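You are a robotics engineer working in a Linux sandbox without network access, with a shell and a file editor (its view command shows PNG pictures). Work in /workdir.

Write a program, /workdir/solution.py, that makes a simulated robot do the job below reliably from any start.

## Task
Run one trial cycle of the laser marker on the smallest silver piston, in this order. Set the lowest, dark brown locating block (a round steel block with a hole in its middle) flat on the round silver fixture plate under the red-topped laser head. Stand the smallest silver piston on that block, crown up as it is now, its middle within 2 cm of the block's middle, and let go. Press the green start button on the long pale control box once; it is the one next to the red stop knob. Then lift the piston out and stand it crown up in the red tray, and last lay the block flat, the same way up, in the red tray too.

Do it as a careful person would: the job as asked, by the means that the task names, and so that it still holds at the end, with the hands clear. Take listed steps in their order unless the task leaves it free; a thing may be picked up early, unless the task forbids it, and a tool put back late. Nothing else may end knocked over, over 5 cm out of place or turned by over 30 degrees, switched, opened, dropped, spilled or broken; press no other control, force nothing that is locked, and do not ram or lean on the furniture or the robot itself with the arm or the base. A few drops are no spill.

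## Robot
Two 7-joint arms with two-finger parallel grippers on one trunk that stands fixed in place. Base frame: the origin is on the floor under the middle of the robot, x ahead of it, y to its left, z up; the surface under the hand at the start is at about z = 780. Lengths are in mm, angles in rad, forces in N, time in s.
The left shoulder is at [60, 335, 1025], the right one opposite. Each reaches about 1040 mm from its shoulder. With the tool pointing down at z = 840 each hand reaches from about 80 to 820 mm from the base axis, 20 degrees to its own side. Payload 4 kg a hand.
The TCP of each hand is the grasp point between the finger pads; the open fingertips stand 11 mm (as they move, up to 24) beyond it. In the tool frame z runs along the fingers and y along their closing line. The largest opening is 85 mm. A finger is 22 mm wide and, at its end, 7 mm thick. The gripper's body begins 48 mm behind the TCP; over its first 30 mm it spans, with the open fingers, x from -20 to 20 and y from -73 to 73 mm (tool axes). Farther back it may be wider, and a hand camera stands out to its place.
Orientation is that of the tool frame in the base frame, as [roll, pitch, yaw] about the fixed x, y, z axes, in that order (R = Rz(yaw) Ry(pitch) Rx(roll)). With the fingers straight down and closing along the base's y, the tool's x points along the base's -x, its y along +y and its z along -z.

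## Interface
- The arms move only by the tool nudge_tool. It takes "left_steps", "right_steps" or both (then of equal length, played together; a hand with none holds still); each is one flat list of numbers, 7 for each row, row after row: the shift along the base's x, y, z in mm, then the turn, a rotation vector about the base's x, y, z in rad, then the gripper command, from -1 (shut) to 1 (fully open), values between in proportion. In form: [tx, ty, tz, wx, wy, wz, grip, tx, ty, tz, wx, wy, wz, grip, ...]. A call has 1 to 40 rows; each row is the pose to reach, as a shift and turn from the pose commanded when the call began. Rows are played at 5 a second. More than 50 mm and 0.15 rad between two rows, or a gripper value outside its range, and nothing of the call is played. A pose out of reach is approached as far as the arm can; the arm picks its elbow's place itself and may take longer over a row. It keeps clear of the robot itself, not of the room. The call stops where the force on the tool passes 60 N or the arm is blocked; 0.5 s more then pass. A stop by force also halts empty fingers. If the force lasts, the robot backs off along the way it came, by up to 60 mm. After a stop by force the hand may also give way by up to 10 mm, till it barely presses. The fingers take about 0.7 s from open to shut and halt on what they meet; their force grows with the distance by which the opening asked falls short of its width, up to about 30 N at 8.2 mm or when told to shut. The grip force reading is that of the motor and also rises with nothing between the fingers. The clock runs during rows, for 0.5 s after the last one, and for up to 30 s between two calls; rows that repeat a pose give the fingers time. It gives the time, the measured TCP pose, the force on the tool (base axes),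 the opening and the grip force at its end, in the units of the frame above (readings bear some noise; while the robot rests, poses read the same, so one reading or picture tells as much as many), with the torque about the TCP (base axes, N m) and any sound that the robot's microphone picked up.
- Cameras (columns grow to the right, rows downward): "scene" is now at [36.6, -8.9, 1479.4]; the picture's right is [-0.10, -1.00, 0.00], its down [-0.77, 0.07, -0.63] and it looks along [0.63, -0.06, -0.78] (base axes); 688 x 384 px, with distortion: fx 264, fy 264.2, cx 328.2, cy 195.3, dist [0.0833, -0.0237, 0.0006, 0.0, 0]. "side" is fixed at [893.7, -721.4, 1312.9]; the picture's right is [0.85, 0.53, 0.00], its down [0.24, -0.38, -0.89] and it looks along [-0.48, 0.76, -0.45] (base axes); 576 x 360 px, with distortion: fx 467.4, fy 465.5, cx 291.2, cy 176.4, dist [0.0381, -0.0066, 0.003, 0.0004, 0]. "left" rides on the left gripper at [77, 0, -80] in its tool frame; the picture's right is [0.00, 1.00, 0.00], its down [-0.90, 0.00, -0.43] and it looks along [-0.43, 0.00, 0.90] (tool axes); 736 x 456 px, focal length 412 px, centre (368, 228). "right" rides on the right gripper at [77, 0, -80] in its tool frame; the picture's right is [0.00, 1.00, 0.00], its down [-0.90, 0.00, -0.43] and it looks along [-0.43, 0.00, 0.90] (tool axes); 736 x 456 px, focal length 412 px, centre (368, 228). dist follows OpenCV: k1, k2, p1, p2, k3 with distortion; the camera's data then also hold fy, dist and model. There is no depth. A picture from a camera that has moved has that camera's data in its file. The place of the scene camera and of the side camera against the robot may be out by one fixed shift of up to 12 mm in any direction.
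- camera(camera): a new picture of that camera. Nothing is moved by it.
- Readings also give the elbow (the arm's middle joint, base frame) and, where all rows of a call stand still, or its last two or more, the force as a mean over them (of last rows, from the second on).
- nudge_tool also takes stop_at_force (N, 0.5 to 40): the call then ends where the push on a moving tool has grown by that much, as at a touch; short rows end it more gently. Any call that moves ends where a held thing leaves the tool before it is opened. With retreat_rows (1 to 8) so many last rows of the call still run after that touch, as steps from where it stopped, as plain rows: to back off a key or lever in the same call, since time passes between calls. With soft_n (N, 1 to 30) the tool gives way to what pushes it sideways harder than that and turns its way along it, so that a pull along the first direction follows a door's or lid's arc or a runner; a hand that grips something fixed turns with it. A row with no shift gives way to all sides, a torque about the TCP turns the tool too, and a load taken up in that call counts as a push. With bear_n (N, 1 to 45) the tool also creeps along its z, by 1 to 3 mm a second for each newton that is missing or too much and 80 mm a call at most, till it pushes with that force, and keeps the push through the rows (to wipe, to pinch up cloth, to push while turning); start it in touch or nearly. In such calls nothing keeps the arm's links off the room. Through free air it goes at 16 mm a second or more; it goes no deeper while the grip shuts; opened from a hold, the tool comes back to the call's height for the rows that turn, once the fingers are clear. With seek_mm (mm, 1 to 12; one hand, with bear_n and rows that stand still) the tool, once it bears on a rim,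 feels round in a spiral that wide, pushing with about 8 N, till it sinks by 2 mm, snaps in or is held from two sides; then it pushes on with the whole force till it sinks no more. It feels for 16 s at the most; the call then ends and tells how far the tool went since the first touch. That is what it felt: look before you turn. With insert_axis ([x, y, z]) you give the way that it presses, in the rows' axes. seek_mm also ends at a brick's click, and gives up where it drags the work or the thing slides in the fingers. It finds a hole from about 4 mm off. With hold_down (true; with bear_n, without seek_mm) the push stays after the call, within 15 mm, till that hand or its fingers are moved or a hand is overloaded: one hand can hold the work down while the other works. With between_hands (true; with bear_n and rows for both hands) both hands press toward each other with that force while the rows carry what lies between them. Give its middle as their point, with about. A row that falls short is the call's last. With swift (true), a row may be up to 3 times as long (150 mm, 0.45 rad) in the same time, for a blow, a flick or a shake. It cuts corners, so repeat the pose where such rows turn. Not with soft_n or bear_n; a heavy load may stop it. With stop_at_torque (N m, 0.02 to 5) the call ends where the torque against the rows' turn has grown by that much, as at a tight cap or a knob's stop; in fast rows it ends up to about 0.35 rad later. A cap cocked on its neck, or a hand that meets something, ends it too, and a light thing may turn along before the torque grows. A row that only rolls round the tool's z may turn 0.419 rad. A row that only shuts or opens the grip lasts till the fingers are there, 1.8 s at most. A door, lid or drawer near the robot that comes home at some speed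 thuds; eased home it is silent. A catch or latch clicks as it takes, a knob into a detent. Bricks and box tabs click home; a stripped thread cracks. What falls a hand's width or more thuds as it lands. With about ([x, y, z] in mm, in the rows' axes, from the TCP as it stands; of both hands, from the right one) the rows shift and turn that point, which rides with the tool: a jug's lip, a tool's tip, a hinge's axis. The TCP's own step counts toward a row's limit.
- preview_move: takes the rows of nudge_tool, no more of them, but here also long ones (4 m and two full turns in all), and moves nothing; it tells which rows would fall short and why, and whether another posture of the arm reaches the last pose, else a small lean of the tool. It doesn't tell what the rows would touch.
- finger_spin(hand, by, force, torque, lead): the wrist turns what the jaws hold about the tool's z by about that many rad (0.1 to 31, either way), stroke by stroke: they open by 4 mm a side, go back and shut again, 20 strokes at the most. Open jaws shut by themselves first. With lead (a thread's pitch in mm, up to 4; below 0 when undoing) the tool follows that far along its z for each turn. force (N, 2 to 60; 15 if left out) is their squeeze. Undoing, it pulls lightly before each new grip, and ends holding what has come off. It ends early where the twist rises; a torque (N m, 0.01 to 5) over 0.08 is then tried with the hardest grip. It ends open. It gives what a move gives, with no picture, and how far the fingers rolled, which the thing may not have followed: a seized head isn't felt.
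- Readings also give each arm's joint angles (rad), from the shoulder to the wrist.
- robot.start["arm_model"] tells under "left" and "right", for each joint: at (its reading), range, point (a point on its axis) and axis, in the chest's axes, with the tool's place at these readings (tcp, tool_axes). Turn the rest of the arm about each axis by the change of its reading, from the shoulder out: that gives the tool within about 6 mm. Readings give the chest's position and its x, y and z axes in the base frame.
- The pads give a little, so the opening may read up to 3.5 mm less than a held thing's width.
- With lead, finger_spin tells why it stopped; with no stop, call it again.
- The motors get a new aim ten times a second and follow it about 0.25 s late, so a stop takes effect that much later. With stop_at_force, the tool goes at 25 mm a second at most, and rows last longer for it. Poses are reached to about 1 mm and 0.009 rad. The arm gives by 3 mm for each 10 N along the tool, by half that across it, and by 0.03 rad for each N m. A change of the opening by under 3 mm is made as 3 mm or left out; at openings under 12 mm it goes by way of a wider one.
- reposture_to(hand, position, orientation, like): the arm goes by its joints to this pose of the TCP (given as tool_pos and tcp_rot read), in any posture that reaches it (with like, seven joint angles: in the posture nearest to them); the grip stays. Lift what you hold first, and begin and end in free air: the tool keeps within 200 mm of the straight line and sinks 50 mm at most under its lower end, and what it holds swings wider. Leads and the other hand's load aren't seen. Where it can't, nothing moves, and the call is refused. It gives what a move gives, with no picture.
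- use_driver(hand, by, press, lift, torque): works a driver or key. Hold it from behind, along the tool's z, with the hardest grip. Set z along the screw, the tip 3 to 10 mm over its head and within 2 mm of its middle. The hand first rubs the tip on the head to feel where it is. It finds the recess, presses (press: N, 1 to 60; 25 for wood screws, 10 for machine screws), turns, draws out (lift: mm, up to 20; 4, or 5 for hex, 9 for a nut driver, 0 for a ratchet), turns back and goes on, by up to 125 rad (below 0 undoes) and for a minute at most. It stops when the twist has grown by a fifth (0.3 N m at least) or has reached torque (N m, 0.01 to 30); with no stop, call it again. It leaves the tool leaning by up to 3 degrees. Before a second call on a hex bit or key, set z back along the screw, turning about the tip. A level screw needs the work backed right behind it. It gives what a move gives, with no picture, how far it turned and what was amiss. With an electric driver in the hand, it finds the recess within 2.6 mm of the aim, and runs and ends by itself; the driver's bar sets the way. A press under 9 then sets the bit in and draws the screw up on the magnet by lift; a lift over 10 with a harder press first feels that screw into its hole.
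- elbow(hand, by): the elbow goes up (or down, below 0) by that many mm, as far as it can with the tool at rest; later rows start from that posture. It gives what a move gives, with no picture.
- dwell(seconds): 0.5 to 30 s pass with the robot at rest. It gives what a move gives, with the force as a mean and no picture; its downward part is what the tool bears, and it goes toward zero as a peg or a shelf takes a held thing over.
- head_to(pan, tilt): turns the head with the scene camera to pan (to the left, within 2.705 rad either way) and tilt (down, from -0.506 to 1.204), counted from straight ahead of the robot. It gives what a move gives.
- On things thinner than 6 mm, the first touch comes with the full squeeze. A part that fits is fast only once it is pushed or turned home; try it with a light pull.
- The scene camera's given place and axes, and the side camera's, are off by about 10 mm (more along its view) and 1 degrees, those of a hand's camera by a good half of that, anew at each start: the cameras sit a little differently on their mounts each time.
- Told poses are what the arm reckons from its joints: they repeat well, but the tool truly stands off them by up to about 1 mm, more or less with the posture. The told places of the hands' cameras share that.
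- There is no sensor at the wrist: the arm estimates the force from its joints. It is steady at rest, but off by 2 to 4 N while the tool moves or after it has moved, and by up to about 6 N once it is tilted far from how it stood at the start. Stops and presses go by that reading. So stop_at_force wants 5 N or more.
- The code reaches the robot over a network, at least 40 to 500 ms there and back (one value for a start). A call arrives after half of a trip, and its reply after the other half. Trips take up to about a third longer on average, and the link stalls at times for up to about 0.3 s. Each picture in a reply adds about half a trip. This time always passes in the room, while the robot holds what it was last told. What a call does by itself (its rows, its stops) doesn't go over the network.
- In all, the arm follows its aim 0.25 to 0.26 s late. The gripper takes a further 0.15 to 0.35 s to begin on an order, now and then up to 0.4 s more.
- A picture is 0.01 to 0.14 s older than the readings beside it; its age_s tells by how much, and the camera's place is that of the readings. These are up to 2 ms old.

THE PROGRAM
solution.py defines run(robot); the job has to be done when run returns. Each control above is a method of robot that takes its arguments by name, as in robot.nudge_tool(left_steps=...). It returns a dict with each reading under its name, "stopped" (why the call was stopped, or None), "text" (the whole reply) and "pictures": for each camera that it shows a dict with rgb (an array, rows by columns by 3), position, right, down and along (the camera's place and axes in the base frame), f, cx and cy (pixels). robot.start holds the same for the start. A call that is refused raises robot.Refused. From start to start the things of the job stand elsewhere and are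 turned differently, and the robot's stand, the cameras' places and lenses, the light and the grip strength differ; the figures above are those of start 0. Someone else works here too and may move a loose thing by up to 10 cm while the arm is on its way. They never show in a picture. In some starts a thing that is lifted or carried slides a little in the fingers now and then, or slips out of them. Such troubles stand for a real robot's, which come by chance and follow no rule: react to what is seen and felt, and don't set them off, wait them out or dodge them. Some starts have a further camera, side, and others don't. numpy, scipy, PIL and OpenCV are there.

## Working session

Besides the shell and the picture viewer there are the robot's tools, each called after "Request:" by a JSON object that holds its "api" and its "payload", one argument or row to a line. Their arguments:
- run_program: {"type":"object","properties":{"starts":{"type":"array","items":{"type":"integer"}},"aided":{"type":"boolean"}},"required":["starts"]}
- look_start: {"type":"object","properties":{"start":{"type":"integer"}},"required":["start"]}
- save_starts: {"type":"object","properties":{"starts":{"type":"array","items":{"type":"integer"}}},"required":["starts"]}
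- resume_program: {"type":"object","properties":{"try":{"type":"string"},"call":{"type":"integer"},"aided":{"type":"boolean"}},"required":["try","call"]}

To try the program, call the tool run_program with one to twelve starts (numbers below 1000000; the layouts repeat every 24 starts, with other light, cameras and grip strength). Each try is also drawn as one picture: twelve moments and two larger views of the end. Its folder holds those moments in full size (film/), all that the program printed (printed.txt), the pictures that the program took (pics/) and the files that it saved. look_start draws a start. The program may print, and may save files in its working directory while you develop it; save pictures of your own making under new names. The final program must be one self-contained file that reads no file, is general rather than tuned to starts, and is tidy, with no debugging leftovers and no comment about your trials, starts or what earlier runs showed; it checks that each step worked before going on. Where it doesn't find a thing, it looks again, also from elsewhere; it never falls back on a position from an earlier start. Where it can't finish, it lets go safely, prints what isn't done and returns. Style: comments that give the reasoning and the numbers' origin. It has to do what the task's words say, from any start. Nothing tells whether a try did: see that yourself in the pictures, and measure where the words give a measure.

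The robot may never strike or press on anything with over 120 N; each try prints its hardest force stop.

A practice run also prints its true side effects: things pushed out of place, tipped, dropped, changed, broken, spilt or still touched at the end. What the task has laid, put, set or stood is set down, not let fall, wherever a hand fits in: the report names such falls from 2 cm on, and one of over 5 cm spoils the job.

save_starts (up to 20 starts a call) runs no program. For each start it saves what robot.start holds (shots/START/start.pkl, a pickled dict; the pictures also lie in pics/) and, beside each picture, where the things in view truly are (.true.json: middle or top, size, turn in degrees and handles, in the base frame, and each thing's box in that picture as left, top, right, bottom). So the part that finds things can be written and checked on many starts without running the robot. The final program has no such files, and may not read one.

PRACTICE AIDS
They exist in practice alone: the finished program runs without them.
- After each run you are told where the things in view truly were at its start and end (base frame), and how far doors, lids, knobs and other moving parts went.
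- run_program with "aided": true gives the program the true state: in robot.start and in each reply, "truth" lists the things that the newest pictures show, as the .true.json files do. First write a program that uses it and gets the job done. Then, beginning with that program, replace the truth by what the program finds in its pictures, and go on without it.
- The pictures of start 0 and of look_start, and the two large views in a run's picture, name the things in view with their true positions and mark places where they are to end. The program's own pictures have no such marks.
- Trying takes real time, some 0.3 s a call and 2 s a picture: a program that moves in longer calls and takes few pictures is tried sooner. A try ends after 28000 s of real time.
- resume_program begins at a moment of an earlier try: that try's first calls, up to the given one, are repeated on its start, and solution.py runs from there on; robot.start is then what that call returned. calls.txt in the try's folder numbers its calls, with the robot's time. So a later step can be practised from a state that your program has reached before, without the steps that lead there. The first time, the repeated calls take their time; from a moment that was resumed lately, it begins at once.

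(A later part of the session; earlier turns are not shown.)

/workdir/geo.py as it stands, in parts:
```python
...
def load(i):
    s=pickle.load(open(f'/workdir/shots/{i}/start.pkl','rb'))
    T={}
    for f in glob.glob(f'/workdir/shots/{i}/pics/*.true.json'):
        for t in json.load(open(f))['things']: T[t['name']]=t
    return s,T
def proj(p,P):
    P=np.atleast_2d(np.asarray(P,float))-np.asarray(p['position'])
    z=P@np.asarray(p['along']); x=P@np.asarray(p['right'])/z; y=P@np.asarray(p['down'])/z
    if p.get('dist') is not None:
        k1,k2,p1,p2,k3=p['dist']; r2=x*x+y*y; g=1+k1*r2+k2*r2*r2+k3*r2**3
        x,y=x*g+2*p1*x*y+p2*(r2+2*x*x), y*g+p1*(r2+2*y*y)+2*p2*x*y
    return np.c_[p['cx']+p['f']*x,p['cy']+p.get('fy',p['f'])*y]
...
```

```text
go [ 345. -131.  819.] -1.92  -> [ 344.5 -130.8  818.9] F [-2.1, 1.3, -10.0] w 72.0 25.1 q [0.204, 0.922, -0.787, 1.819, 0.024, 0.344, 1.222] t 213.7 None []
   SEEN above low dark locating block low dark locating block [345.0, -129.0, 856.0] -> [344.0, -131.0, 812.0] tilt 1 yaw -156.0 -156.0 rel [-0.5 -0.2 -6.9]
go [ 345. -131.  801.] -1.92  -> [ 344.9 -130.4  808.2] F [-1.2, -0.4, -10.0] w 72.0 24.9 q [0.208, 0.942, -0.778, 1.82, 0.033, 0.325, 1.225] t 216.9 stopped in row 11 (left hand): the force on the tool changed by as much as was asked; the commanded pose now lies on the row's line, as far along as the tool got []
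   TEXT ["stopped in row 11 (left hand): the force on the tool changed by as much as was asked; the commanded pose now lies on the row's line, as far along as the tool got"]
   SEEN down low dark locating block low dark locating block [344.0, -131.0, 812.0] -> [345.0, -131.0, 801.0] tilt 0 yaw -156.0 -156.0 rel [ 0.1 -0.6 -7.2]
jaws -> [ 345.1 -131.3  808.3] F [-1.3, 0.1, -0.1] w 85.1 0.1 q [0.209, 0.942, -0.778, 1.819, 0.033, 0.325, 1.225] t 218.8 None []
go [ 345. -131.  950.] -1.92  -> [ 345.1 -130.5  950. ] F [-1.6, 1.2, -1.5] w 85.1 0.1 q [0.133, 0.693, -0.902, 1.7, -0.045, 0.653, 1.138] t 222.0 None []

start 10: the program ran to its end; ended at 198 s after 126 calls; force stops 0; side effects: none; picture: runs/005_start10/film.png
truly, at the start (base frame, mm): low dark locating block middle [463.0, 228.0, 797.0], turned -27.0 degrees; marking fixture top [741.0, 356.0, 781.0], turned -90.0 degrees; small silver piston middle [312.0, 363.0, 804.0], turned 93.0 degrees; green start button middle [538.0, -225.0, 826.0], slid to -0.0 (shut 0.0, open 2.0); reject tray top [399.0, -61.0, 784.0], turned -107.0 degrees; red reject tray middle [399.0, -61.0, 802.0], turned -107.0 degrees; red stop knob middle [538.0, -291.0, 852.0], slid to 0.0 (shut 0.0, open 7.0); dark piston middle [657.0, 13.0, 822.0], turned 28.0 degrees; extractor switch middle [535.0, -358.0, 834.0], turned to 40.0 degrees (shut -40.0, open 40.0); dark piston middle [684.0, 134.0, 822.0], turned -75.0 degrees; computer mouse middle [685.0, -250.0, 802.0], turned -78.0 degrees
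truly, at the end (base frame, mm): low dark locating block middle [414.0, -19.0, 801.0], turned 18.0 degrees; marking fixture top [741.0, 356.0, 781.0], turned -90.0 degrees; small silver piston middle [385.0, -109.0, 808.0], turned 124.0 degrees; green start button middle [538.0, -225.0, 826.0], slid to -0.0 (shut 0.0, open 2.0); reject tray top [399.0, -61.0, 784.0], turned -107.0 degrees; red reject tray middle [399.0, -61.0, 802.0], turned -107.0 degrees; dark piston middle [657.0, 13.0, 822.0], turned 28.0 degrees; red stop knob middle [538.0, -291.0, 852.0], slid to 0.0 (shut 0.0, open 7.0); dark piston middle [684.0, 134.0, 822.0], turned -75.0 degrees; extractor switch middle [535.0, -358.0, 834.0], turned to 40.0 degrees (shut -40.0, open 40.0); computer mouse middle [685.0, -250.0, 802.0], turned -78.0 degrees; dark piston middle [781.0, 40.0, 822.0], turned 10.0 degrees; blue mouse mat middle [725.0, -207.0, 781.0], turned -78.0 degrees; silver piston middle [783.0, -140.0, 821.0], turned -30.0 degrees; grade dial middle [535.0, -422.0, 834.0], turned to -45.0 degrees (shut -45.0, open 45.0)
truly, parts that move: green start button slides from 0 (shut) to 2 (open) mm: -0 at the start, -0 to -0 on the way, -0 at the end; red stop knob slides from 0 (shut) to 7 (open) mm: 0 at the start, 0 to 0 on the way, 0 at the end; extractor switch turns from -40 (shut) to 40 (open) degrees: 40 at the start, 40 to 40 on the way, 40 at the end; grade dial turns from -45 (shut) to 45 (open) degrees: -45 at the start, -45 to -45 on the way, -45 at the end; blue reset button slides from 0 (shut) to 2 (open) mm: -0 at the start, -0 to -0 on the way, -0 at the end; laser head slides from 0 (shut) to 60 (open) mm: -0 at the start, -0 to -0 on the way, -0 at the end; bench scale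 tare button slides from 0 (shut) to 2 (open) mm: -0 at the start, -0 to -0 on the way, -0 at the end
.8 361.6 862.1] F [1.3, -0.3, -11.1] w 70.8 37.4 q [-0.707, 1.318, -1.48, 1.609, -1.288, -1.105, 2.107] t 175.9 None []
   SEEN lifted low dark locating block low dark locating block [741.0, 361.0, 805.0] -> [743.0, 361.0, 855.0] tilt 0 yaw 31.0 32.0 rel [ 0.2 -0.6 -7.1]
go [621. 356. 862.] 0.00  -> [619.9 355.9 861.5] F [1.4, -0.6, -10.4] w 70.8 37.9 q [-0.86, 1.253, -1.524, 2.035, -1.22, -1.175, 1.82] t 178.5 None []
go [521. 306. 863.] 0.00  -> [521.2 305.3 863.5] F [2.3, -0.6, -10.7] w 70.8 37.2 q [-0.775, 1.169, -1.562, 2.349, -1.201, -1.321, 1.429] t 179.9 None []
   SEEN carry low dark locating block low dark locating block [743.0, 361.0, 855.0] -> [522.0, 305.0, 856.0] tilt 0 yaw 32.0 32.0 rel [ 0.8 -0.3 -7.5]
tray low dark locating block [412.15672671 -17.96628598] -0.23654627358370584 0.43797598008792127
go [412. -18. 863.] -0.24  -> [413.  -16.9 862.9] F [3.0, -0.6, -10.6] w 70.8 37.2 q [0.23, 1.133, -1.442, 2.121, -1.342, -1.555, 1.012] t 186.6 None []
   SEEN over tray low dark locating block low dark locating block [522.0, 305.0, 856.0] -> [413.0, -17.0, 855.0] tilt 0 yaw 32.0 18.0 rel [ 0.  -0.1 -7.9]
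go [412. -18. 819.] -0.24  -> [411.8 -19.2 819.6] F [2.5, -0.2, -8.8] w 70.8 37.4 q [0.272, 1.22, -1.353, 2.149, -1.229, -1.567, 0.93] t 190.2 None []
   SEEN above low dark locating block low dark locating block [413.0, -17.0, 855.0] -> [412.0, -19.0, 812.0] tilt 1 yaw 18.0 18.0 rel [ 0.2  0.2 -7.6]
go [412. -18. 801.] -0.24  -> [411.5 -18.4 808.6] F [2.3, 0.0, -8.5] w 70.8 37.5 q [0.274, 1.232, -1.328, 2.15, -1.211, -1.552, 0.92] t 193.4 stopped in row 12 (left hand): the force on the tool changed by as much as was asked; the commanded pose now lies on the row's line, as far along as the tool got []
   TEXT ["stopped in row 12 (left hand): the force on the tool changed by as much as was asked; the commanded pose now lies on the row's line, as far along as the tool got"]
   SEEN down low dark locating block low dark locating block [412.0, -19.0, 812.0] -> [412.0, -19.0, 801.0] tilt 0 yaw 18.0 18.0 rel [ 0.5 -0.6 -7.6]
jaws -> [412.9 -18.4 808.7] F [2.4, -0.1, 0.8] w 85.1 0.2 q [0.272, 1.232, -1.326, 2.147, -1.211, -1.548, 0.923] t 195.0 None []
   SEEN let go low dark locating block low dark locating block [412.0, -19.0, 801.0] -> [414.0, -19.0, 801.0] tilt 0 yaw 18.0 18.0 rel [ 1.1 -0.6 -7.7]
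go [412. -18. 950.] -0.24  -> [411.5 -17.6 949.9] F [1.4, -0.5, -0.6] w 85.1 0.1 q [0.171, 0.979, -1.597, 2.028, -1.529, -1.576, 1.171] t 197.8 None []

start 11: the program ran to its end; ended at 279 s after 179 calls; force stops 0; side effects: none; picture: runs/005_start11/film.png
truly, at the start (base frame, mm): low dark locating block middle [258.0, 169.0, 797.0], turned -7.0 degrees; marking fixture top [741.0, 306.0, 781.0], turned -90.0 degrees; small silver piston middle [370.0, 51.0, 804.0], turned 56.0 degrees; green start button middle [538.0, -275.0, 826.0], slid to -0.0 (shut 0.0, open 2.0); reject tray top [325.0, -208.0, 784.0], turned -53.0 degrees; red stop knob middle [538.0, -341.0, 852.0], slid to 0.0 (shut 0.0, open 7.0); red reject tray middle [325.0, -208.0, 802.0], turned -53.0 degrees; dark piston middle [684.0, 84.0, 822.0], turned -75.0 degrees; dark piston middle [657.0, -37.0, 822.0], turned 28.0 degrees; extractor switch middle [535.0, -408.0, 834.0], turned to 40.0 degrees (shut -40.0, open 40.0); computer mouse middle [685.0, -300.0, 802.0], turned -78.0 degrees; grade dial middle [535.0, -472.0, 834.0], turned to -45.0 degrees (shut -45.0, open 45.0)
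truly, at the end (base frame, mm): low dark locating block middle [300.0, -174.0, 801.0], turned 58.0 degrees; marking fixture top [741.0, 306.0, 781.0], turned -90.0 degrees; small silver piston middle [355.0, -247.0, 808.0], turned 118.0 degrees; green start button middle [538.0, -275.0, 826.0], slid to -0.0 (shut 0.0, open 2.0); reject tray top [325.0, -208.0, 784.0], turned -53.0 degrees; red reject tray middle [325.0, -208.0, 802.0], turned -53.0 degrees; red stop knob middle [538.0, -341.0, 852.0], slid to 0.0 (shut 0.0, open 7.0); extractor switch middle [535.0, -408.0, 834.0], turned to 40.0 degrees (shut -40.0, open 40.0); grade dial middle [535.0, -472.0, 834.0], turned to -45.0 degrees (shut -45.0, open 45.0); dark piston middle [657.0, -37.0, 822.0], turned 28.0 degrees; computer mouse middle [685.0, -300.0, 802.0], turned -78.0 degrees; blue reset button middle [538.0, -531.0, 826.0], slid to -0.0 (shut 0.0, open 2.0)
truly, parts that move: green start button slides from 0 (shut) to 2 (open) mm: -0 at the start, -0 to -0 on the way, -0 at the end; red stop knob slides from 0 (shut) to 7 (open) mm: 0 at the start, 0 to 0 on the way, 0 at the end; extractor switch turns from -40 (shut) to 40 (open) degrees: 40 at the start, 40 to 40 on the way, 40 at the end; grade dial turns from -45 (shut) to 45 (open) degrees: -45 at the start, -45 to -45 on the way, -45 at the end; laser head slides from 0 (shut) to 60 (open) mm: -0 at the start, -0 to -0 on the way, -0 at the end; power button slides from 0 (shut) to 2 (open) mm: -0 at the start, -0 to -0 on the way, -0 at the end; blue reset button slides from 0 (shut) to 2 (open) mm: -0 at the start, -0 to -0 on the way, -0 at the end; bench scale tare button slides from 0 (shut) to 2 (open) mm: -0 at the start, -0 to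 -0 on the way, -0 at the end
rk locating block [742.0, 305.0, 805.0] -> [742.0, 305.0, 854.0] tilt 0 yaw 111.0 111.0 rel [ 0.1  0.  -7.7]
go [621. 306. 862.] 0.00  -> [621.6 305.  861.2] F [0.3, 1.9, -11.9] w 71.8 33.2 q [-0.723, 1.316, -1.581, 2.035, -1.178, -1.328, 1.73] t 258.3 None []
go [521. 256. 863.] 0.00  -> [520.8 256.8 863.9] F [0.0, 1.6, -13.0] w 71.8 33.9 q [-0.6, 1.23, -1.606, 2.323, -1.218, -1.482, 1.347] t 259.8 None []
   SEEN carry low dark locating block low dark locating block [742.0, 305.0, 854.0] -> [521.0, 257.0, 856.0] tilt 1 yaw 111.0 111.0 rel [ 0.2  0.2 -7.9]
tray low dark locating block [ 297.91832396 -172.06140205] -0.9320826295917348 0.4664832897016269
go [ 298. -172.  863.] -0.93  -> [ 297.4 -172.7  862.7] F [-2.5, 3.0, -12.7] w 71.8 33.4 q [0.429, 1.258, -1.532, 2.039, -1.194, -1.389, 1.515] t 266.9 None []
   SEEN over tray low dark locating block low dark locating block [521.0, 257.0, 856.0] -> [298.0, -173.0, 855.0] tilt 1 yaw 111.0 58.0 rel [ 0.6 -0.3 -7.7]
   SEEN  low dark locating block [298.0, -173.0, 855.0] -> [298.0, -173.0, 855.0] tilt 1 yaw 58.0 58.0 rel [ 0.6 -0.3 -7.7]
go [ 298. -172.  819.] -0.93  -> [ 297.6 -172.3  818.8] F [-0.7, 2.9, -12.4] w 71.8 33.5 q [0.449, 1.332, -1.45, 2.056, -1.094, -1.381, 1.464] t 270.1 None []
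   SEEN above low dark locating block low dark locating block [298.0, -173.0, 855.0] -> [298.0, -173.0, 811.0] tilt 0 yaw 58.0 58.0 rel [ 0.4 -0.7 -7.8]
go [ 298. -172.  801.] -0.93  -> [ 298.5 -171.   808.9] F [-1.4, 2.6, -10.0] w 71.8 33.3 q [0.445, 1.344, -1.421, 2.073, -1.051, -1.368, 1.445] t 273.3 stopped in row 10 (left hand): the force on the tool changed by as much as was asked; the commanded pose now lies on the row's line, as far along as the tool got []
   TEXT ["stopped in row 10 (left hand): the force on the tool changed by as much as was asked; the commanded pose now lies on the row's line, as far along as the tool got"]
   SEEN down low dark locating block low dark locating block [298.0, -173.0, 811.0] -> [299.0, -172.0, 801.0] tilt 0 yaw 58.0 58.0 rel [ 0.5 -1.  -7.9]
jaws -> [ 298.7 -172.4  809. ] F [-1.1, 2.4, -1.0] w 85.1 0.0 q [0.449, 1.342, -1.419, 2.07, -1.052, -1.367, 1.445] t 275.2 None []
   SEEN let go low dark locating block low dark locating block [299.0, -172.0, 801.0] -> [300.0, -174.0, 801.0] tilt 0 yaw 58.0 58.0 rel [ 1.3 -1.6 -8. ]
go [ 298. -172.  950.] -0.94  -> [ 297.7 -171.2  949.9] F [1.7, 2.4, -0.8] w 85.1 0.0 q [0.391, 1.101, -1.667, 1.95, -1.407, -1.401, 1.653] t 278.3 None []

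start 12: the program ran to its end; ended at 220 s after 126 calls; force stops 0; side effects: none; picture: runs/005_start12/film.png
truly, at the start (base frame, mm): low dark locating block middle [457.0, 279.0, 797.0], turned 167.0 degrees; marking fixture top [791.0, 356.0, 781.0], turned -90.0 degrees; small silver piston middle [535.0, 400.0, 804.0], turned -36.0 degrees; green start button middle [588.0, -225.0, 826.0], slid to -0.0 (shut 0.0, open 2.0); reject tray top [390.0, -187.0, 784.0], turned 132.0 degrees; red reject tray middle [390.0, -187.0, 802.0], turned 132.0 degrees; red stop knob middle [588.0, -291.0, 852.0], slid to 0.0 (shut 0.0, open 7.0); extractor switch middle [585.0, -358.0, 834.0], turned to 40.0 degrees (shut -40.0, open 40.0); dark piston middle [707.0, 13.0, 822.0], turned 28.0 degrees; grade dial middle [585.0, -422.0, 834.0], turned to -45.0 degrees (shut -45.0, open 45.0)
truly, at the end (base frame, mm): low dark locating block middle [362.0, -155.0, 801.0], turned 170.0 degrees; marking fixture top [791.0, 356.0, 781.0], turned -90.0 degrees; small silver piston middle [426.0, -225.0, 808.0], turned -91.0 degrees; green start button middle [588.0, -225.0, 826.0], slid to -0.0 (shut 0.0, open 2.0); reject tray top [390.0, -188.0, 784.0], turned 132.0 degrees; red reject tray middle [390.0, -188.0, 802.0], turned 132.0 degrees; red stop knob middle [588.0, -291.0, 852.0], slid to 0.0 (shut 0.0, open 7.0); extractor switch middle [585.0, -358.0, 834.0], turned to 40.0 degrees (shut -40.0, open 40.0); grade dial middle [585.0, -422.0, 834.0], turned to -45.0 degrees (shut -45.0, open 45.0); dark piston middle [707.0, 13.0, 822.0], turned 28.0 degrees; computer mouse middle [735.0, -250.0, 802.0], turned -78.0 degrees; blue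 reset button middle [588.0, -481.0, 826.0], slid to -0.0 (shut 0.0, open 2.0)
truly, parts that move: green start button slides from 0 (shut) to 2 (open) mm: -0 at the start, -0 to -0 on the way, -0 at the end; red stop knob slides from 0 (shut) to 7 (open) mm: 0 at the start, 0 to 0 on the way, 0 at the end; extractor switch turns from -40 (shut) to 40 (open) degrees: 40 at the start, 40 to 40 on the way, 40 at the end; grade dial turns from -45 (shut) to 45 (open) degrees: -45 at the start, -45 to -45 on the way, -45 at the end; blue reset button slides from 0 (shut) to 2 (open) mm: -0 at the start, -0 to -0 on the way, -0 at the end; laser head slides from 0 (shut) to 60 (open) mm: -0 at the start, -0 to -0 on the way, -0 at the end; power button slides from 0 (shut) to 2 (open) mm: -0 at the start, -0 to -0 on the way, -0 at the end; bench scale tare button slides from 0 (shut) to 2 (open) mm: -0 at the start, -0 to -0 on the way, -0 at the end
 30.8 q [-0.342, 0.894, -0.539, 1.438, -2.094, -0.394, 2.375] t 195.2 None []
   SEEN lifted low dark locating block low dark locating block [791.0, 358.0, 805.0] -> [791.0, 357.0, 854.0] tilt 1 yaw -142.0 -143.0 rel [ 0.   0.6 -8. ]
go [671. 356. 862.] 0.00  -> [671.3 356.4 861.2] F [1.4, 2.3, -12.8] w 71.4 30.3 q [-0.115, 0.627, -0.068, 1.892, -1.913, 0.009, 1.984] t 198.9 None []
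go [571. 306. 863.] 0.00  -> [571.  306.1 864.5] F [4.4, 0.5, -12.1] w 71.4 30.5 q [0.461, 0.511, 0.513, 2.231, -2.346, 0.262, 2.211] t 200.5 None []
   SEEN carry low dark locating block low dark locating block [791.0, 357.0, 854.0] -> [571.0, 307.0, 857.0] tilt 0 yaw -143.0 -142.0 rel [ 0.   0.9 -7.5]
tray low dark locating block [ 359.88912271 -153.55848285] -0.8202737831942819 0.1836556340624944
go [ 360. -154.  863.] -0.82  -> [ 359.3 -153.   861. ] F [0.7, 3.0, -12.3] w 71.4 29.6 q [1.382, 0.588, 0.389, 2.033, -2.527, 0.068, 2.215] t 206.4 None []
   SEEN over tray low dark locating block low dark locating block [571.0, 307.0, 857.0] -> [361.0, -153.0, 855.0] tilt 0 yaw -142.0 170.0 rel [ 1.7  0.  -6. ]
go [ 360. -154.  819.] -0.82  -> [ 360.3 -154.7  819.7] F [1.3, -1.3, -12.7] w 71.4 30.9 q [1.44, 0.707, 0.475, 2.058, -2.632, 0.206, 2.267] t 209.6 None []
   SEEN above low dark locating block low dark locating block [361.0, -153.0, 855.0] -> [361.0, -154.0, 812.0] tilt 1 yaw 170.0 170.0 rel [ 0.7  0.7 -7.7]
go [ 360. -154.  801.] -0.82  -> [ 359.9 -153.5  808.6] F [1.0, -3.4, -8.1] w 71.4 30.3 q [1.429, 0.728, 0.466, 2.053, -2.618, 0.213, 2.251] t 213.1 stopped in row 11 (left hand): the force on the tool changed by as much as was asked; the commanded pose now lies on the row's line, as far along as the tool got []
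   TEXT ["stopped in row 11 (left hand): the force on the tool changed by as much as was asked; the commanded pose now lies on the row's line, as far along as the tool got"]
   SEEN down low dark locating block low dark locating block [361.0, -154.0, 812.0] -> [361.0, -153.0, 801.0] tilt 0 yaw 170.0 170.0 rel [ 1.1  0.5 -7.6]
jaws -> [ 360.1 -153.8  808.6] F [1.7, -1.0, 0.1] w 84.6 0.0 q [1.431, 0.731, 0.471, 2.054, -2.618, 0.222, 2.25] t 215.0 None []
   SEEN let go low dark locating block low dark locating block [361.0, -153.0, 801.0] -> [362.0, -155.0, 801.0] tilt 0 yaw 170.0 170.0 rel [ 1.9 -1.2 -7.6]
go [ 360. -154.  950.] -0.82  -> [ 359.6 -153.7  949.2] F [0.3, -1.1, -2.4] w 84.6 0.1 q [1.173, 0.393, 0.089, 1.93, -2.578, -0.248, 2.353] t 218.9 None []
```

```bash
cd /workdir/runs/; sh() { sed 's/low dark locating //g; s/small silver //g' $1; }; for i in 2 3 7; do sh 005_start$i/printed.txt | grep -B2 -A1 '^press' | cut -c1-220; done; for i in 1 2 3 4 5 6 7 8 9 10 11 12; do echo == $i; sh 005_start$i/printed.txt | grep -E 'LOST|SEEN (hover|low |survey|plate|fix|lost|after|over tray.*red| red)|SEEN.*tray \[|MISS|left the tool;.*\[\]$' | sed 's/ q \[.*\] t / t /' | cut -c1-170; done
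```

```text
jaws -> [ 538.5 -275.3  929.6] F [-0.6, 0.5, 1.5] w 0.0 24.6 q [1.08, 0.827, 0.372, 1.206, -0.531, 0.557, 0.368] t 132.7 None []
go [ 535. -271.  864.] -0.91  -> [ 534.7 -270.7  863.9] F [0.1, -0.2, 1.2] w 0.0 24.7 q [1.037, 0.887, 0.269, 1.311, -0.567, 0.365, 0.447] t 134.4 None []
press -> [ 534.7 -270.9  882.7] F [0.6, -0.2, 0.6] w 0.0 24.1 q [1.047, 0.862, 0.288, 1.297, -0.545, 0.405, 0.421] t 140.3 None ['heard:click']
   TEXT ['a touch in row 20; it went on from row 21', 'heard: click']
jaws -> [ 537.9 -326.3  929.8] F [-0.2, 2.1, 0.8] w 0.0 32.6 q [0.604, 1.091, -0.965, 0.962, -2.004, -0.857, 2.595] t 100.5 None []
go [ 535. -321.  864.] -0.94  -> [ 536.5 -320.3  864.5] F [-0.7, 0.3, 0.1] w 0.0 32.4 q [0.6, 1.129, -0.864, 1.075, -1.934, -0.707, 2.473] t 102.0 None []
press -> [ 535.8 -319.9  874.5] F [-1.9, 1.3, -1.4] w 0.0 32.2 q [0.597, 1.121, -0.88, 1.07, -1.941, -0.728, 2.485] t 107.9 None ['heard:click']
   TEXT ['heard: click']
jaws -> [ 539.2 -275.6  929.7] F [1.7, 0.7, -0.6] w 0.0 19.3 q [1.033, 0.819, 0.271, 1.204, -0.382, 0.529, 0.269] t 112.5 None []
go [ 535. -271.  864.] -0.91  -> [ 534.6 -270.2  864.1] F [0.5, -0.8, -0.2] w 0.0 19.4 q [1.005, 0.881, 0.204, 1.307, -0.436, 0.351, 0.344] t 114.2 None []
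press -> [ 534.6 -270.7  874.7] F [2.6, -1.6, -0.6] w 0.0 19.4 q [1.009, 0.867, 0.211, 1.3, -0.424, 0.374, 0.332] t 120.2 None ['heard:click']
   TEXT ['heard: click']
== 1
go [ 400. -150. 1050.] -1.00 MISS  -> [ 404.7  -97.9 1053.8] F [0.4, -1.6, 0.0] w 85.1 0.1 t 17.3 None []
go [ 538. -225.  930.] -0.86 MISS  -> [556.8 -72.6 930.4] F [0.9, -0.3, 0.6] w 85.1 0.2 t 99.7 None []
== 2
go [466.  77. 868.] -0.57  -> [465.4  76.9 867.5] F [-0.6, 0.1, 0.7] w 1.6 0.4 t 83.2 stopped in row 3 (left hand): the held thing left the tool; the commanded pose is no
LOST piston
   SEEN lost piston [467.0, 77.0, 824.0] -> [460.0, 79.0, 804.0] tilt 0 yaw -76.0 -66.0 rel [ -5.4   2.1 -63.5]
go [743. 306. 862.] 0.00  -> [743.5 305.6 852.8] F [-1.7, 0.0, 0.9] w 10.4 1.9 t 216.5 stopped in row 5 (left hand): the held thing left the tool; the commanded pose is n
LOST block
go [743. 307. 862.] 0.00  -> [742.8 307.2 861.3] F [-0.7, 0.3, 0.6] w 0.0 26.0 t 239.8 stopped in row 5 (left hand): the held thing left the tool; the commanded pose is n
LOST block
   SEEN lost block [743.0, 308.0, 805.0] -> [744.0, 307.0, 804.0] tilt 0 yaw 93.0 94.0 rel [  1.2  -0.2 -57.3]
== 3
go [743. 255. 862.] 0.00  -> [743.5 254.1 862.4] F [-0.1, -0.6, 1.6] w 0.0 12.3 t 173.4 stopped in row 5 (left hand): the held thing left the tool; the commanded pose is 
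LOST block
   SEEN lost block [743.0, 255.0, 804.0] -> [745.0, 255.0, 804.0] tilt 0 yaw 103.0 101.0 rel [  1.5   0.9 -58.4]
== 4
== 5
== 6
== 7
== 8
== 9
== 10
== 11
go [541. 306. 863.] 0.00  -> [374.1 224.8 862.1] F [-0.4, 2.0, -0.8] w 23.2 1.4 t 44.1 stopped in row 9 (left hand): the held thing left the tool; the commanded pose is n
LOST block
   SEEN lost block [258.0, 169.0, 855.0] -> [326.0, 203.0, 797.0] tilt 0 yaw -7.0 27.0 rel [-48.1 -21.8 -65.1]
go [326. 203. 863.] -1.71  -> [325.9 202.7 863.3] F [-1.6, 3.6, -2.5] w 60.0 1.3 t 62.6 stopped in row 3 (left hand): the held thing left the tool; the commanded pose is 
LOST block
   SEEN lost block [326.0, 203.0, 817.0] -> [324.0, 212.0, 797.0] tilt 0 yaw 27.0 12.0 rel [ -1.9   9.3 -66.3]
go [ 355. -248.  868.] -0.95  -> [470.  100.9 867.5] F [0.7, 2.1, -2.6] w 12.5 1.5 t 198.7 stopped in row 6 (left hand): the held thing left the tool; the commanded pose 
LOST piston
   SEEN lost piston [521.0, 256.0, 862.0] -> [486.0, 182.0, 804.0] tilt 0 yaw 136.0 130.0 rel [ 16.   81.1 -63.5]
== 12
```

```bash
cd /workdir/runs/; grep '^go' 005_start1/printed.txt | sed 's/->.*q / /' | cut -c1-120 | sed -n 2,24p
```

```text
go [ 430.  200. 1080.] -1.50   [2.297, -0.236, 2.021, 1.665, -0.073, 1.281, 1.264] t 12.2 None []
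go [ 400. -150. 1050.] -1.00 MISS   [3.06, -0.667, 1.641, 1.653, 0.885, 1.033, -0.487] t 17.3 None []
go [611. 356. 930.] 0.00   [2.316, -0.579, 2.14, 2.044, 1.452, 0.44, -1.204] t 23.0 None []
go [259. 177. 930.] -2.12   [2.225, -1.29, 1.199, 2.272, 0.695, 1.176, 0.759] t 29.2 None []
go [259. 177. 850.] -2.12   [2.248, -1.407, 1.433, 2.365, 0.944, 1.059, 0.752] t 31.4 None []
go [259. 177. 805.] -2.12   [2.262, -1.492, 1.555, 2.389, 1.101, 1.026, 0.733] t 34.0 None []
go [259. 177. 825.] -2.12   [2.25, -1.461, 1.496, 2.381, 1.026, 1.045, 0.75] t 37.4 None []
go [259. 177. 863.] -2.12   [2.246, -1.384, 1.389, 2.358, 0.904, 1.073, 0.744] t 38.8 None []
go [541. 356. 863.] 0.00   [2.143, -1.047, 1.691, 2.337, 1.951, 1.028, -1.574] t 45.4 None []
go [631. 356. 862.] 0.00   [2.244, -1.103, 1.768, 2.059, 1.901, 0.967, -1.377] t 47.0 None []
go [741. 356. 862.] 0.00   [2.395, -1.19, 1.806, 1.669, 1.763, 0.935, -1.079] t 49.6 None []
go [741. 356. 822.] 0.00   [2.41, -1.243, 1.871, 1.698, 1.887, 0.909, -1.18] t 52.6 None []
go [741. 356. 804.] 0.00   [2.412, -1.258, 1.876, 1.691, 1.885, 0.902, -1.162] t 55.6 stopped in row 11 (left hand): the
go [741. 356. 862.] -0.00   [2.398, -1.185, 1.815, 1.674, 1.777, 0.934, -1.093] t 59.9 None []
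go [661. 356. 865.] -0.00   [2.276, -1.124, 1.772, 1.958, 1.857, 0.953, -1.295] t 61.7 None []
go [611. 356. 930.] -0.00   [2.162, -0.97, 1.618, 2.044, 1.653, 0.979, -1.232] t 63.1 None []
go [481. 447. 930.] -0.29   [1.573, -1.1, 1.367, 2.264, 1.407, 0.859, -0.56] t 66.7 None []
go [481. 447. 855.] -0.29   [1.634, -1.22, 1.571, 2.349, 1.737, 0.808, -0.735] t 68.5 None []
go [481. 447. 810.] -0.29   [1.663, -1.337, 1.67, 2.375, 1.932, 0.843, -0.806] t 71.1 None []
go [481. 447. 830.] -0.29   [1.644, -1.286, 1.627, 2.361, 1.833, 0.817, -0.759] t 74.6 None []
go [481. 447. 868.] -0.29   [1.623, -1.192, 1.538, 2.34, 1.681, 0.812, -0.712] t 76.0 None []
go [541. 356. 868.] 0.00   [2.136, -1.248, 1.496, 2.334, 1.918, 1.283, -1.459] t 79.9 None []
go [631. 356. 862.] 0.00   [2.243, -1.293, 1.569, 2.051, 1.929, 1.22, -1.286] t 82.4 None []
```

```bash
cd /workdir; cat > data.py <<'E'
import pickle, glob, numpy as np, cv2
BL='low dark locating block'; PI='small silver piston'; TR='red reject tray'
def logs(pat='00[45]_*'):
    for d in sorted(glob.glob(f'/workdir/runs/{pat}/log.pkl')):
        yield d.split('/')[-2], pickle.load(open(d,'rb'))
def tops(e):
    o={}
    for t in e['truth']:
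        n=t['name']
        if n in (BL,PI): o['block' if n==BL else 'piston']=np.array(t['centre'])+[0,0,17 if n==BL else 24]
        if n=='marking fixture': o['plate']=np.array(t['top'])+[0,0,6]
        if n=='green start button': o['button']=np.array(t['handles'][0])
        if n==TR: o['tray']=np.array([*t['centre'][:2],825,np.radians(t['yaw'])])
    return o
E
python3 - <<'E'
from data import *; from geo import proj
rows=[]
want=[('hover '+BL,'block'),('placed '+BL,'block'),('in tray '+BL,'block'),('hover '+PI,'piston'),('placed '+PI,'piston'),('in tray '+PI,'piston'),('plate','plate'),('button','button'),('survey','piston'),('survey','block')]
for name,L in logs():
    T={}
    row={}
    for e in L:
        prev=dict(T); T.update(tops(e))
        for k,(tag,n) in enumerate(want):
            if e['tag']==tag and k not in row:
                c=T[n]; g=(np.arange(130)-64.5)*0.9
                X,Y=np.meshgrid(g,g); P=np.c_[c[0]-Y.ravel(),c[1]-X.ravel(),np.full(X.size,c[2])]
                uv=proj(e['pic'],P).astype(np.float32).reshape(130,130,2)
                row[k]=cv2.remap(e['pic']['rgb'][...,::-1].copy(),uv[...,0],uv[...,1],cv2.INTER_LINEAR)
    rows.append(np.vstack([row.get(k,np.zeros((130,130,3),np.uint8)) for k in range(len(want))]))
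    # movers
    last={}
    for e in L:
        for n,c in tops(e).items():
            if n in last and np.linalg.norm(c[:2]-last[n][:2])>8 and np.linalg.norm(c[:2]-e['p'][:2])>12 and e['tag']!='lost': print(name,e['tag'],n,last[n],c)
            last[n]=c
cv2.imwrite('pics/a.png',np.hstack(rows))
E
```

```text
(no output)
```

View /workdir/pics/a.png

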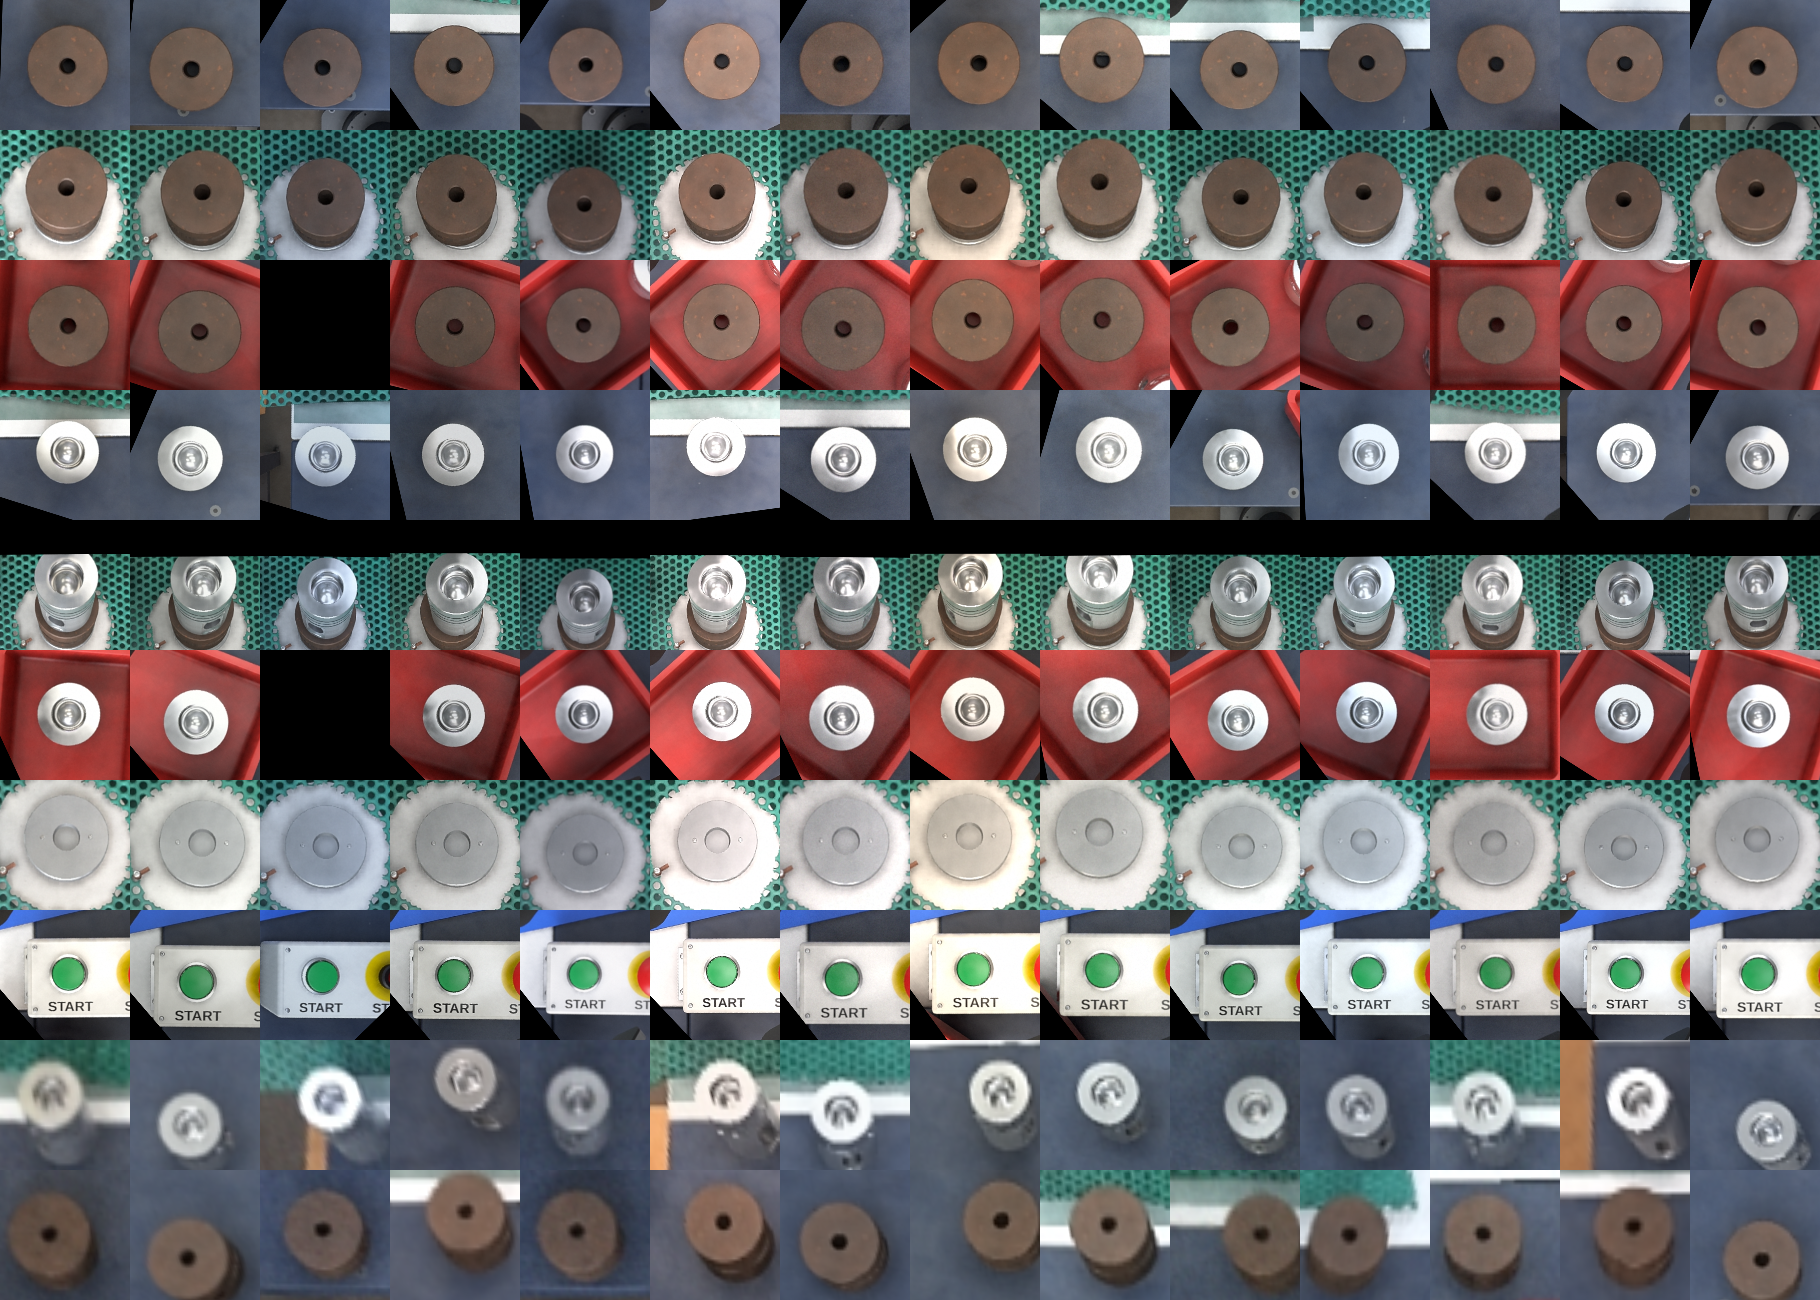

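```bash
cd /workdir; cat > vis.py <<'E'
import numpy as np, cv2
from scipy.spatial.transform import Rotation
from scipy.signal import fftconvolve

class View:
    def __init__(self, pic, mount=np.zeros(6)):
        axes=np.array([pic['right'],pic['down'],pic['along']],float)
        self.place=np.array(pic['position'],float)+mount[:3]@axes
        self.axes=Rotation.from_rotvec(mount[3:]).as_matrix().T@axes
        self.f,self.c=pic['f'],np.array([pic['cx'],pic['cy']])
        self.rgb=pic['rgb'].astype(np.float32)
    def pixels(self,P):
        q=(P-self.place)@self.axes.T
        return q[...,:2]/np.maximum(q[...,2:],1e-3)*self.f+self.c
    def on_plane(self,uv,z):
        ray=np.c_[(np.asarray(uv)-self.c)/self.f,np.ones(len(uv))]@self.axes
        return self.place+ray*((z-self.place[2])/np.minimum(ray[:,2:],-0.3))
    def sample(self,xy,z,blur=0):
        uv=self.pixels(np.dstack([xy,np.full(xy.shape[:2],z)])).astype(np.float32)
        img=cv2.GaussianBlur(self.rgb,(0,0),blur) if blur>0.3 else self.rgb
        h,w=img.shape[:2]
        seen=(uv[...,0]>1)&(uv[...,0]<w-2)&(uv[...,1]>1)&(uv[...,1]<h-2)
        return cv2.remap(img,uv[...,0],uv[...,1],cv2.INTER_LINEAR,borderMode=cv2.BORDER_REPLICATE),seen

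ANG=np.linspace(0,2*np.pi,96,endpoint=False); DIRS=np.c_[np.cos(ANG),np.sin(ANG)]
def fit_circle(view,c,r,z):
    c=np.array(c[:2],float)
    for win in (4.0,2.0,1.2):
        rr=r+np.arange(-win,win+.01,0.2)
        col,seen=view.sample(c+rr[None,:,None]*DIRS[:,None,:],z,0.7)
        g=np.linalg.norm(np.gradient(np.sqrt(col),axis=1),axis=2)
        k=g.argmax(1); ok=seen.all(1)&(k>0)&(k<len(rr)-1)
        if ok.sum()<24: return None
        A=np.c_[DIRS,np.ones(96)][ok]; d=rr[k][ok]-r; s=np.zeros(3)
        for scale in (3,2,1,1,.5,.5,.4,.4):
            w=1/(1+((d-A@s)/scale)**2)
            s=np.linalg.lstsq(A*w[:,None],d*w,rcond=None)[0]
        c+=s[:2]; r+=s[2]
    return c,r,(np.abs(d-A@s)<0.6).sum()/96
E
python3 - <<'E'
from data import *; from vis import *
from scipy.optimize import least_squares
RAD={'block':36,'piston':28,'plate':38,'button':14}
np.set_printoptions(precision=2,suppress=True,linewidth=170)
for name,L in logs():
    obs=[]
    for e in L:
        if e['cam']!='left': continue
        T=tops(e); v=View(e['pic'])
        for n,c in T.items():
            if n=='tray': continue
            tag=e['tag']
            if not((n=='block' and tag in('hover '+BL,'low '+BL,'in tray '+BL,'placed '+BL)) or (n=='piston' and tag in('hover '+PI,'low '+PI,'in tray '+PI)) or (n,tag) in (('plate','plate'),('button','button'))): continue
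            best=None
            for dx in (-5,0,5):
              for dy in (-5,0,5):
                for s in (.94,1,1.06):
                  f=fit_circle(v,c[:2]+[dx,dy],RAD[n]*s,c[2])
                  if f and abs(f[1]/RAD[n]-1)<.14 and (best is None or f[2]>best[2]): best=f
            if best and best[2]>.55:
                uv=v.pixels(np.c_[best[0]+best[1]*DIRS[::8],np.full(12,c[2])]); obs.append((n,e,c,uv,best[2]))
    def res(x,full=False):
        out=[]
        for n,e,c,uv,q in obs:
            P=View({**e['pic'],'rgb':np.zeros((1,1,3))},x[:6]).on_plane(uv,c[2])[:,:2]
            A=np.c_[2*P,np.ones(12)]; s=np.linalg.lstsq(A,(P**2).sum(1),rcond=None)[0]; r=np.sqrt(s[2]+s[:2]@s[:2])
            out.append((n,*(s[:2]-c[:2]),r))
        if full: return out
        return np.r_[np.concatenate([[dx,dy,(r-(36 if n=='block' else x[6]))*4] for n,dx,dy,r in out if n in('block','piston')]),x[3:6]*60]
    x=least_squares(res,np.r_[np.zeros(6),28.],x_scale=[1,1,1,.003,.003,.003,1]).x
    o=res(x,True)
    print(name[4:],x[:3],np.degrees(x[3:6]),'rp %.2f'%x[6],'rms %.2f'%np.sqrt(np.mean(res(x)**2)),len(obs),'minq %.2f'%min(a[4] for a in obs),[(n,np.array(r).round(1).tolist()) for n,*r in o if n in('plate','button')])
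E
```

```text
start0 [-1.93 -0.96  2.53] [-1.17  0.19 -0.17] rp 28.13 rms 0.49 11 minq 0.78 [('plate', [0.4, 0.5, 37.2]), ('button', [0.1, -0.6, 15.1])]
start21 [-3.98 -1.76  8.72] [-0.21 -0.41 -0.45] rp 28.20 rms 0.75 9 minq 0.69 [('plate', [0.0, -0.1, 37.5]), ('button', [-0.3, -0.7, 15.1])]
start1 [-2.09 -2.9  -3.78] [-0.33  0.12  0.52] rp 27.89 rms 0.71 7 minq 0.75 [('plate', [1.0, 0.7, 37.0]), ('button', [-1.6, 0.7, 15.4])]
start10 [ 0.55 -1.82  1.65] [-0.25 -0.28 -0.43] rp 27.93 rms 0.57 9 minq 0.65 [('plate', [1.1, -0.6, 37.2]), ('button', [0.1, -0.2, 15.0])]
start11 [  3.26  -7.18 -16.33] [-0.66 -0.59 -0.03] rp 28.10 rms 0.49 15 minq 0.80 [('plate', [0.4, -0.5, 37.8]), ('button', [-0.2, 0.1, 15.0])]
start12 [ -1.22   0.03 -12.32] [-1.08 -0.16 -0.01] rp 28.17 rms 0.76 9 minq 0.76 [('plate', [0.7, -0.3, 37.8]), ('button', [-0.8, -0.1, 15.1])]
start2 [-2.03 -3.95 11.2 ] [-0.81  0.29 -0.  ] rp 28.17 rms 0.58 11 minq 0.67 [('plate', [0.0, -0.6, 37.0]), ('button', [-0.2, -0.1, 15.0])]
start3 [3.48 0.1  5.73] [-0.92  0.28  0.49] rp 28.12 rms 0.68 9 minq 0.76 [('plate', [0.9, -0.4, 37.4]), ('button', [0.6, 0.2, 15.0])]
start4 [ 4.23 16.37  5.69] [ 4.    0.15 -0.03] rp 28.55 rms 2.28 9 minq 0.56 [('plate', [10.5, -0.8, 38.3]), ('button', [0.2, -1.1, 15.2])]
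start5 [-3.47 -1.6  -3.88] [-0.2  -0.43 -0.13] rp 27.91 rms 0.49 9 minq 0.72 [('plate', [0.2, -0.4, 37.5]), ('button', [0.1, -0.6, 14.9])]
start6 [-0.96 -0.68 -3.3 ] [-0.7   0.44  0.16] rp 27.94 rms 0.68 9 minq 0.82 [('plate', [0.4, -0.6, 37.0]), ('button', [-0.1, -0.5, 14.9])]
start7 [ 1.89 -2.23 -4.21] [-0.71 -0.26  0.37] rp 28.16 rms 0.53 9 minq 0.77 [('plate', [1.3, -0.3, 37.5]), ('button', [0.3, 0.0, 15.0])]
start8 [  1.    -2.12 -10.86] [-0.16  0.02  0.08] rp 28.13 rms 0.64 9 minq 0.80 [('plate', [1.3, 0.2, 37.2]), ('button', [-0.1, -0.4, 15.0])]
start9 [-1.37  2.54  3.28] [-0.32  0.03 -0.02] rp 28.13 rms 0.36 9 minq 0.74 [('plate', [-0.2, -0.9, 37.6]), ('button', [0.0, 0.0, 15.0])]
```

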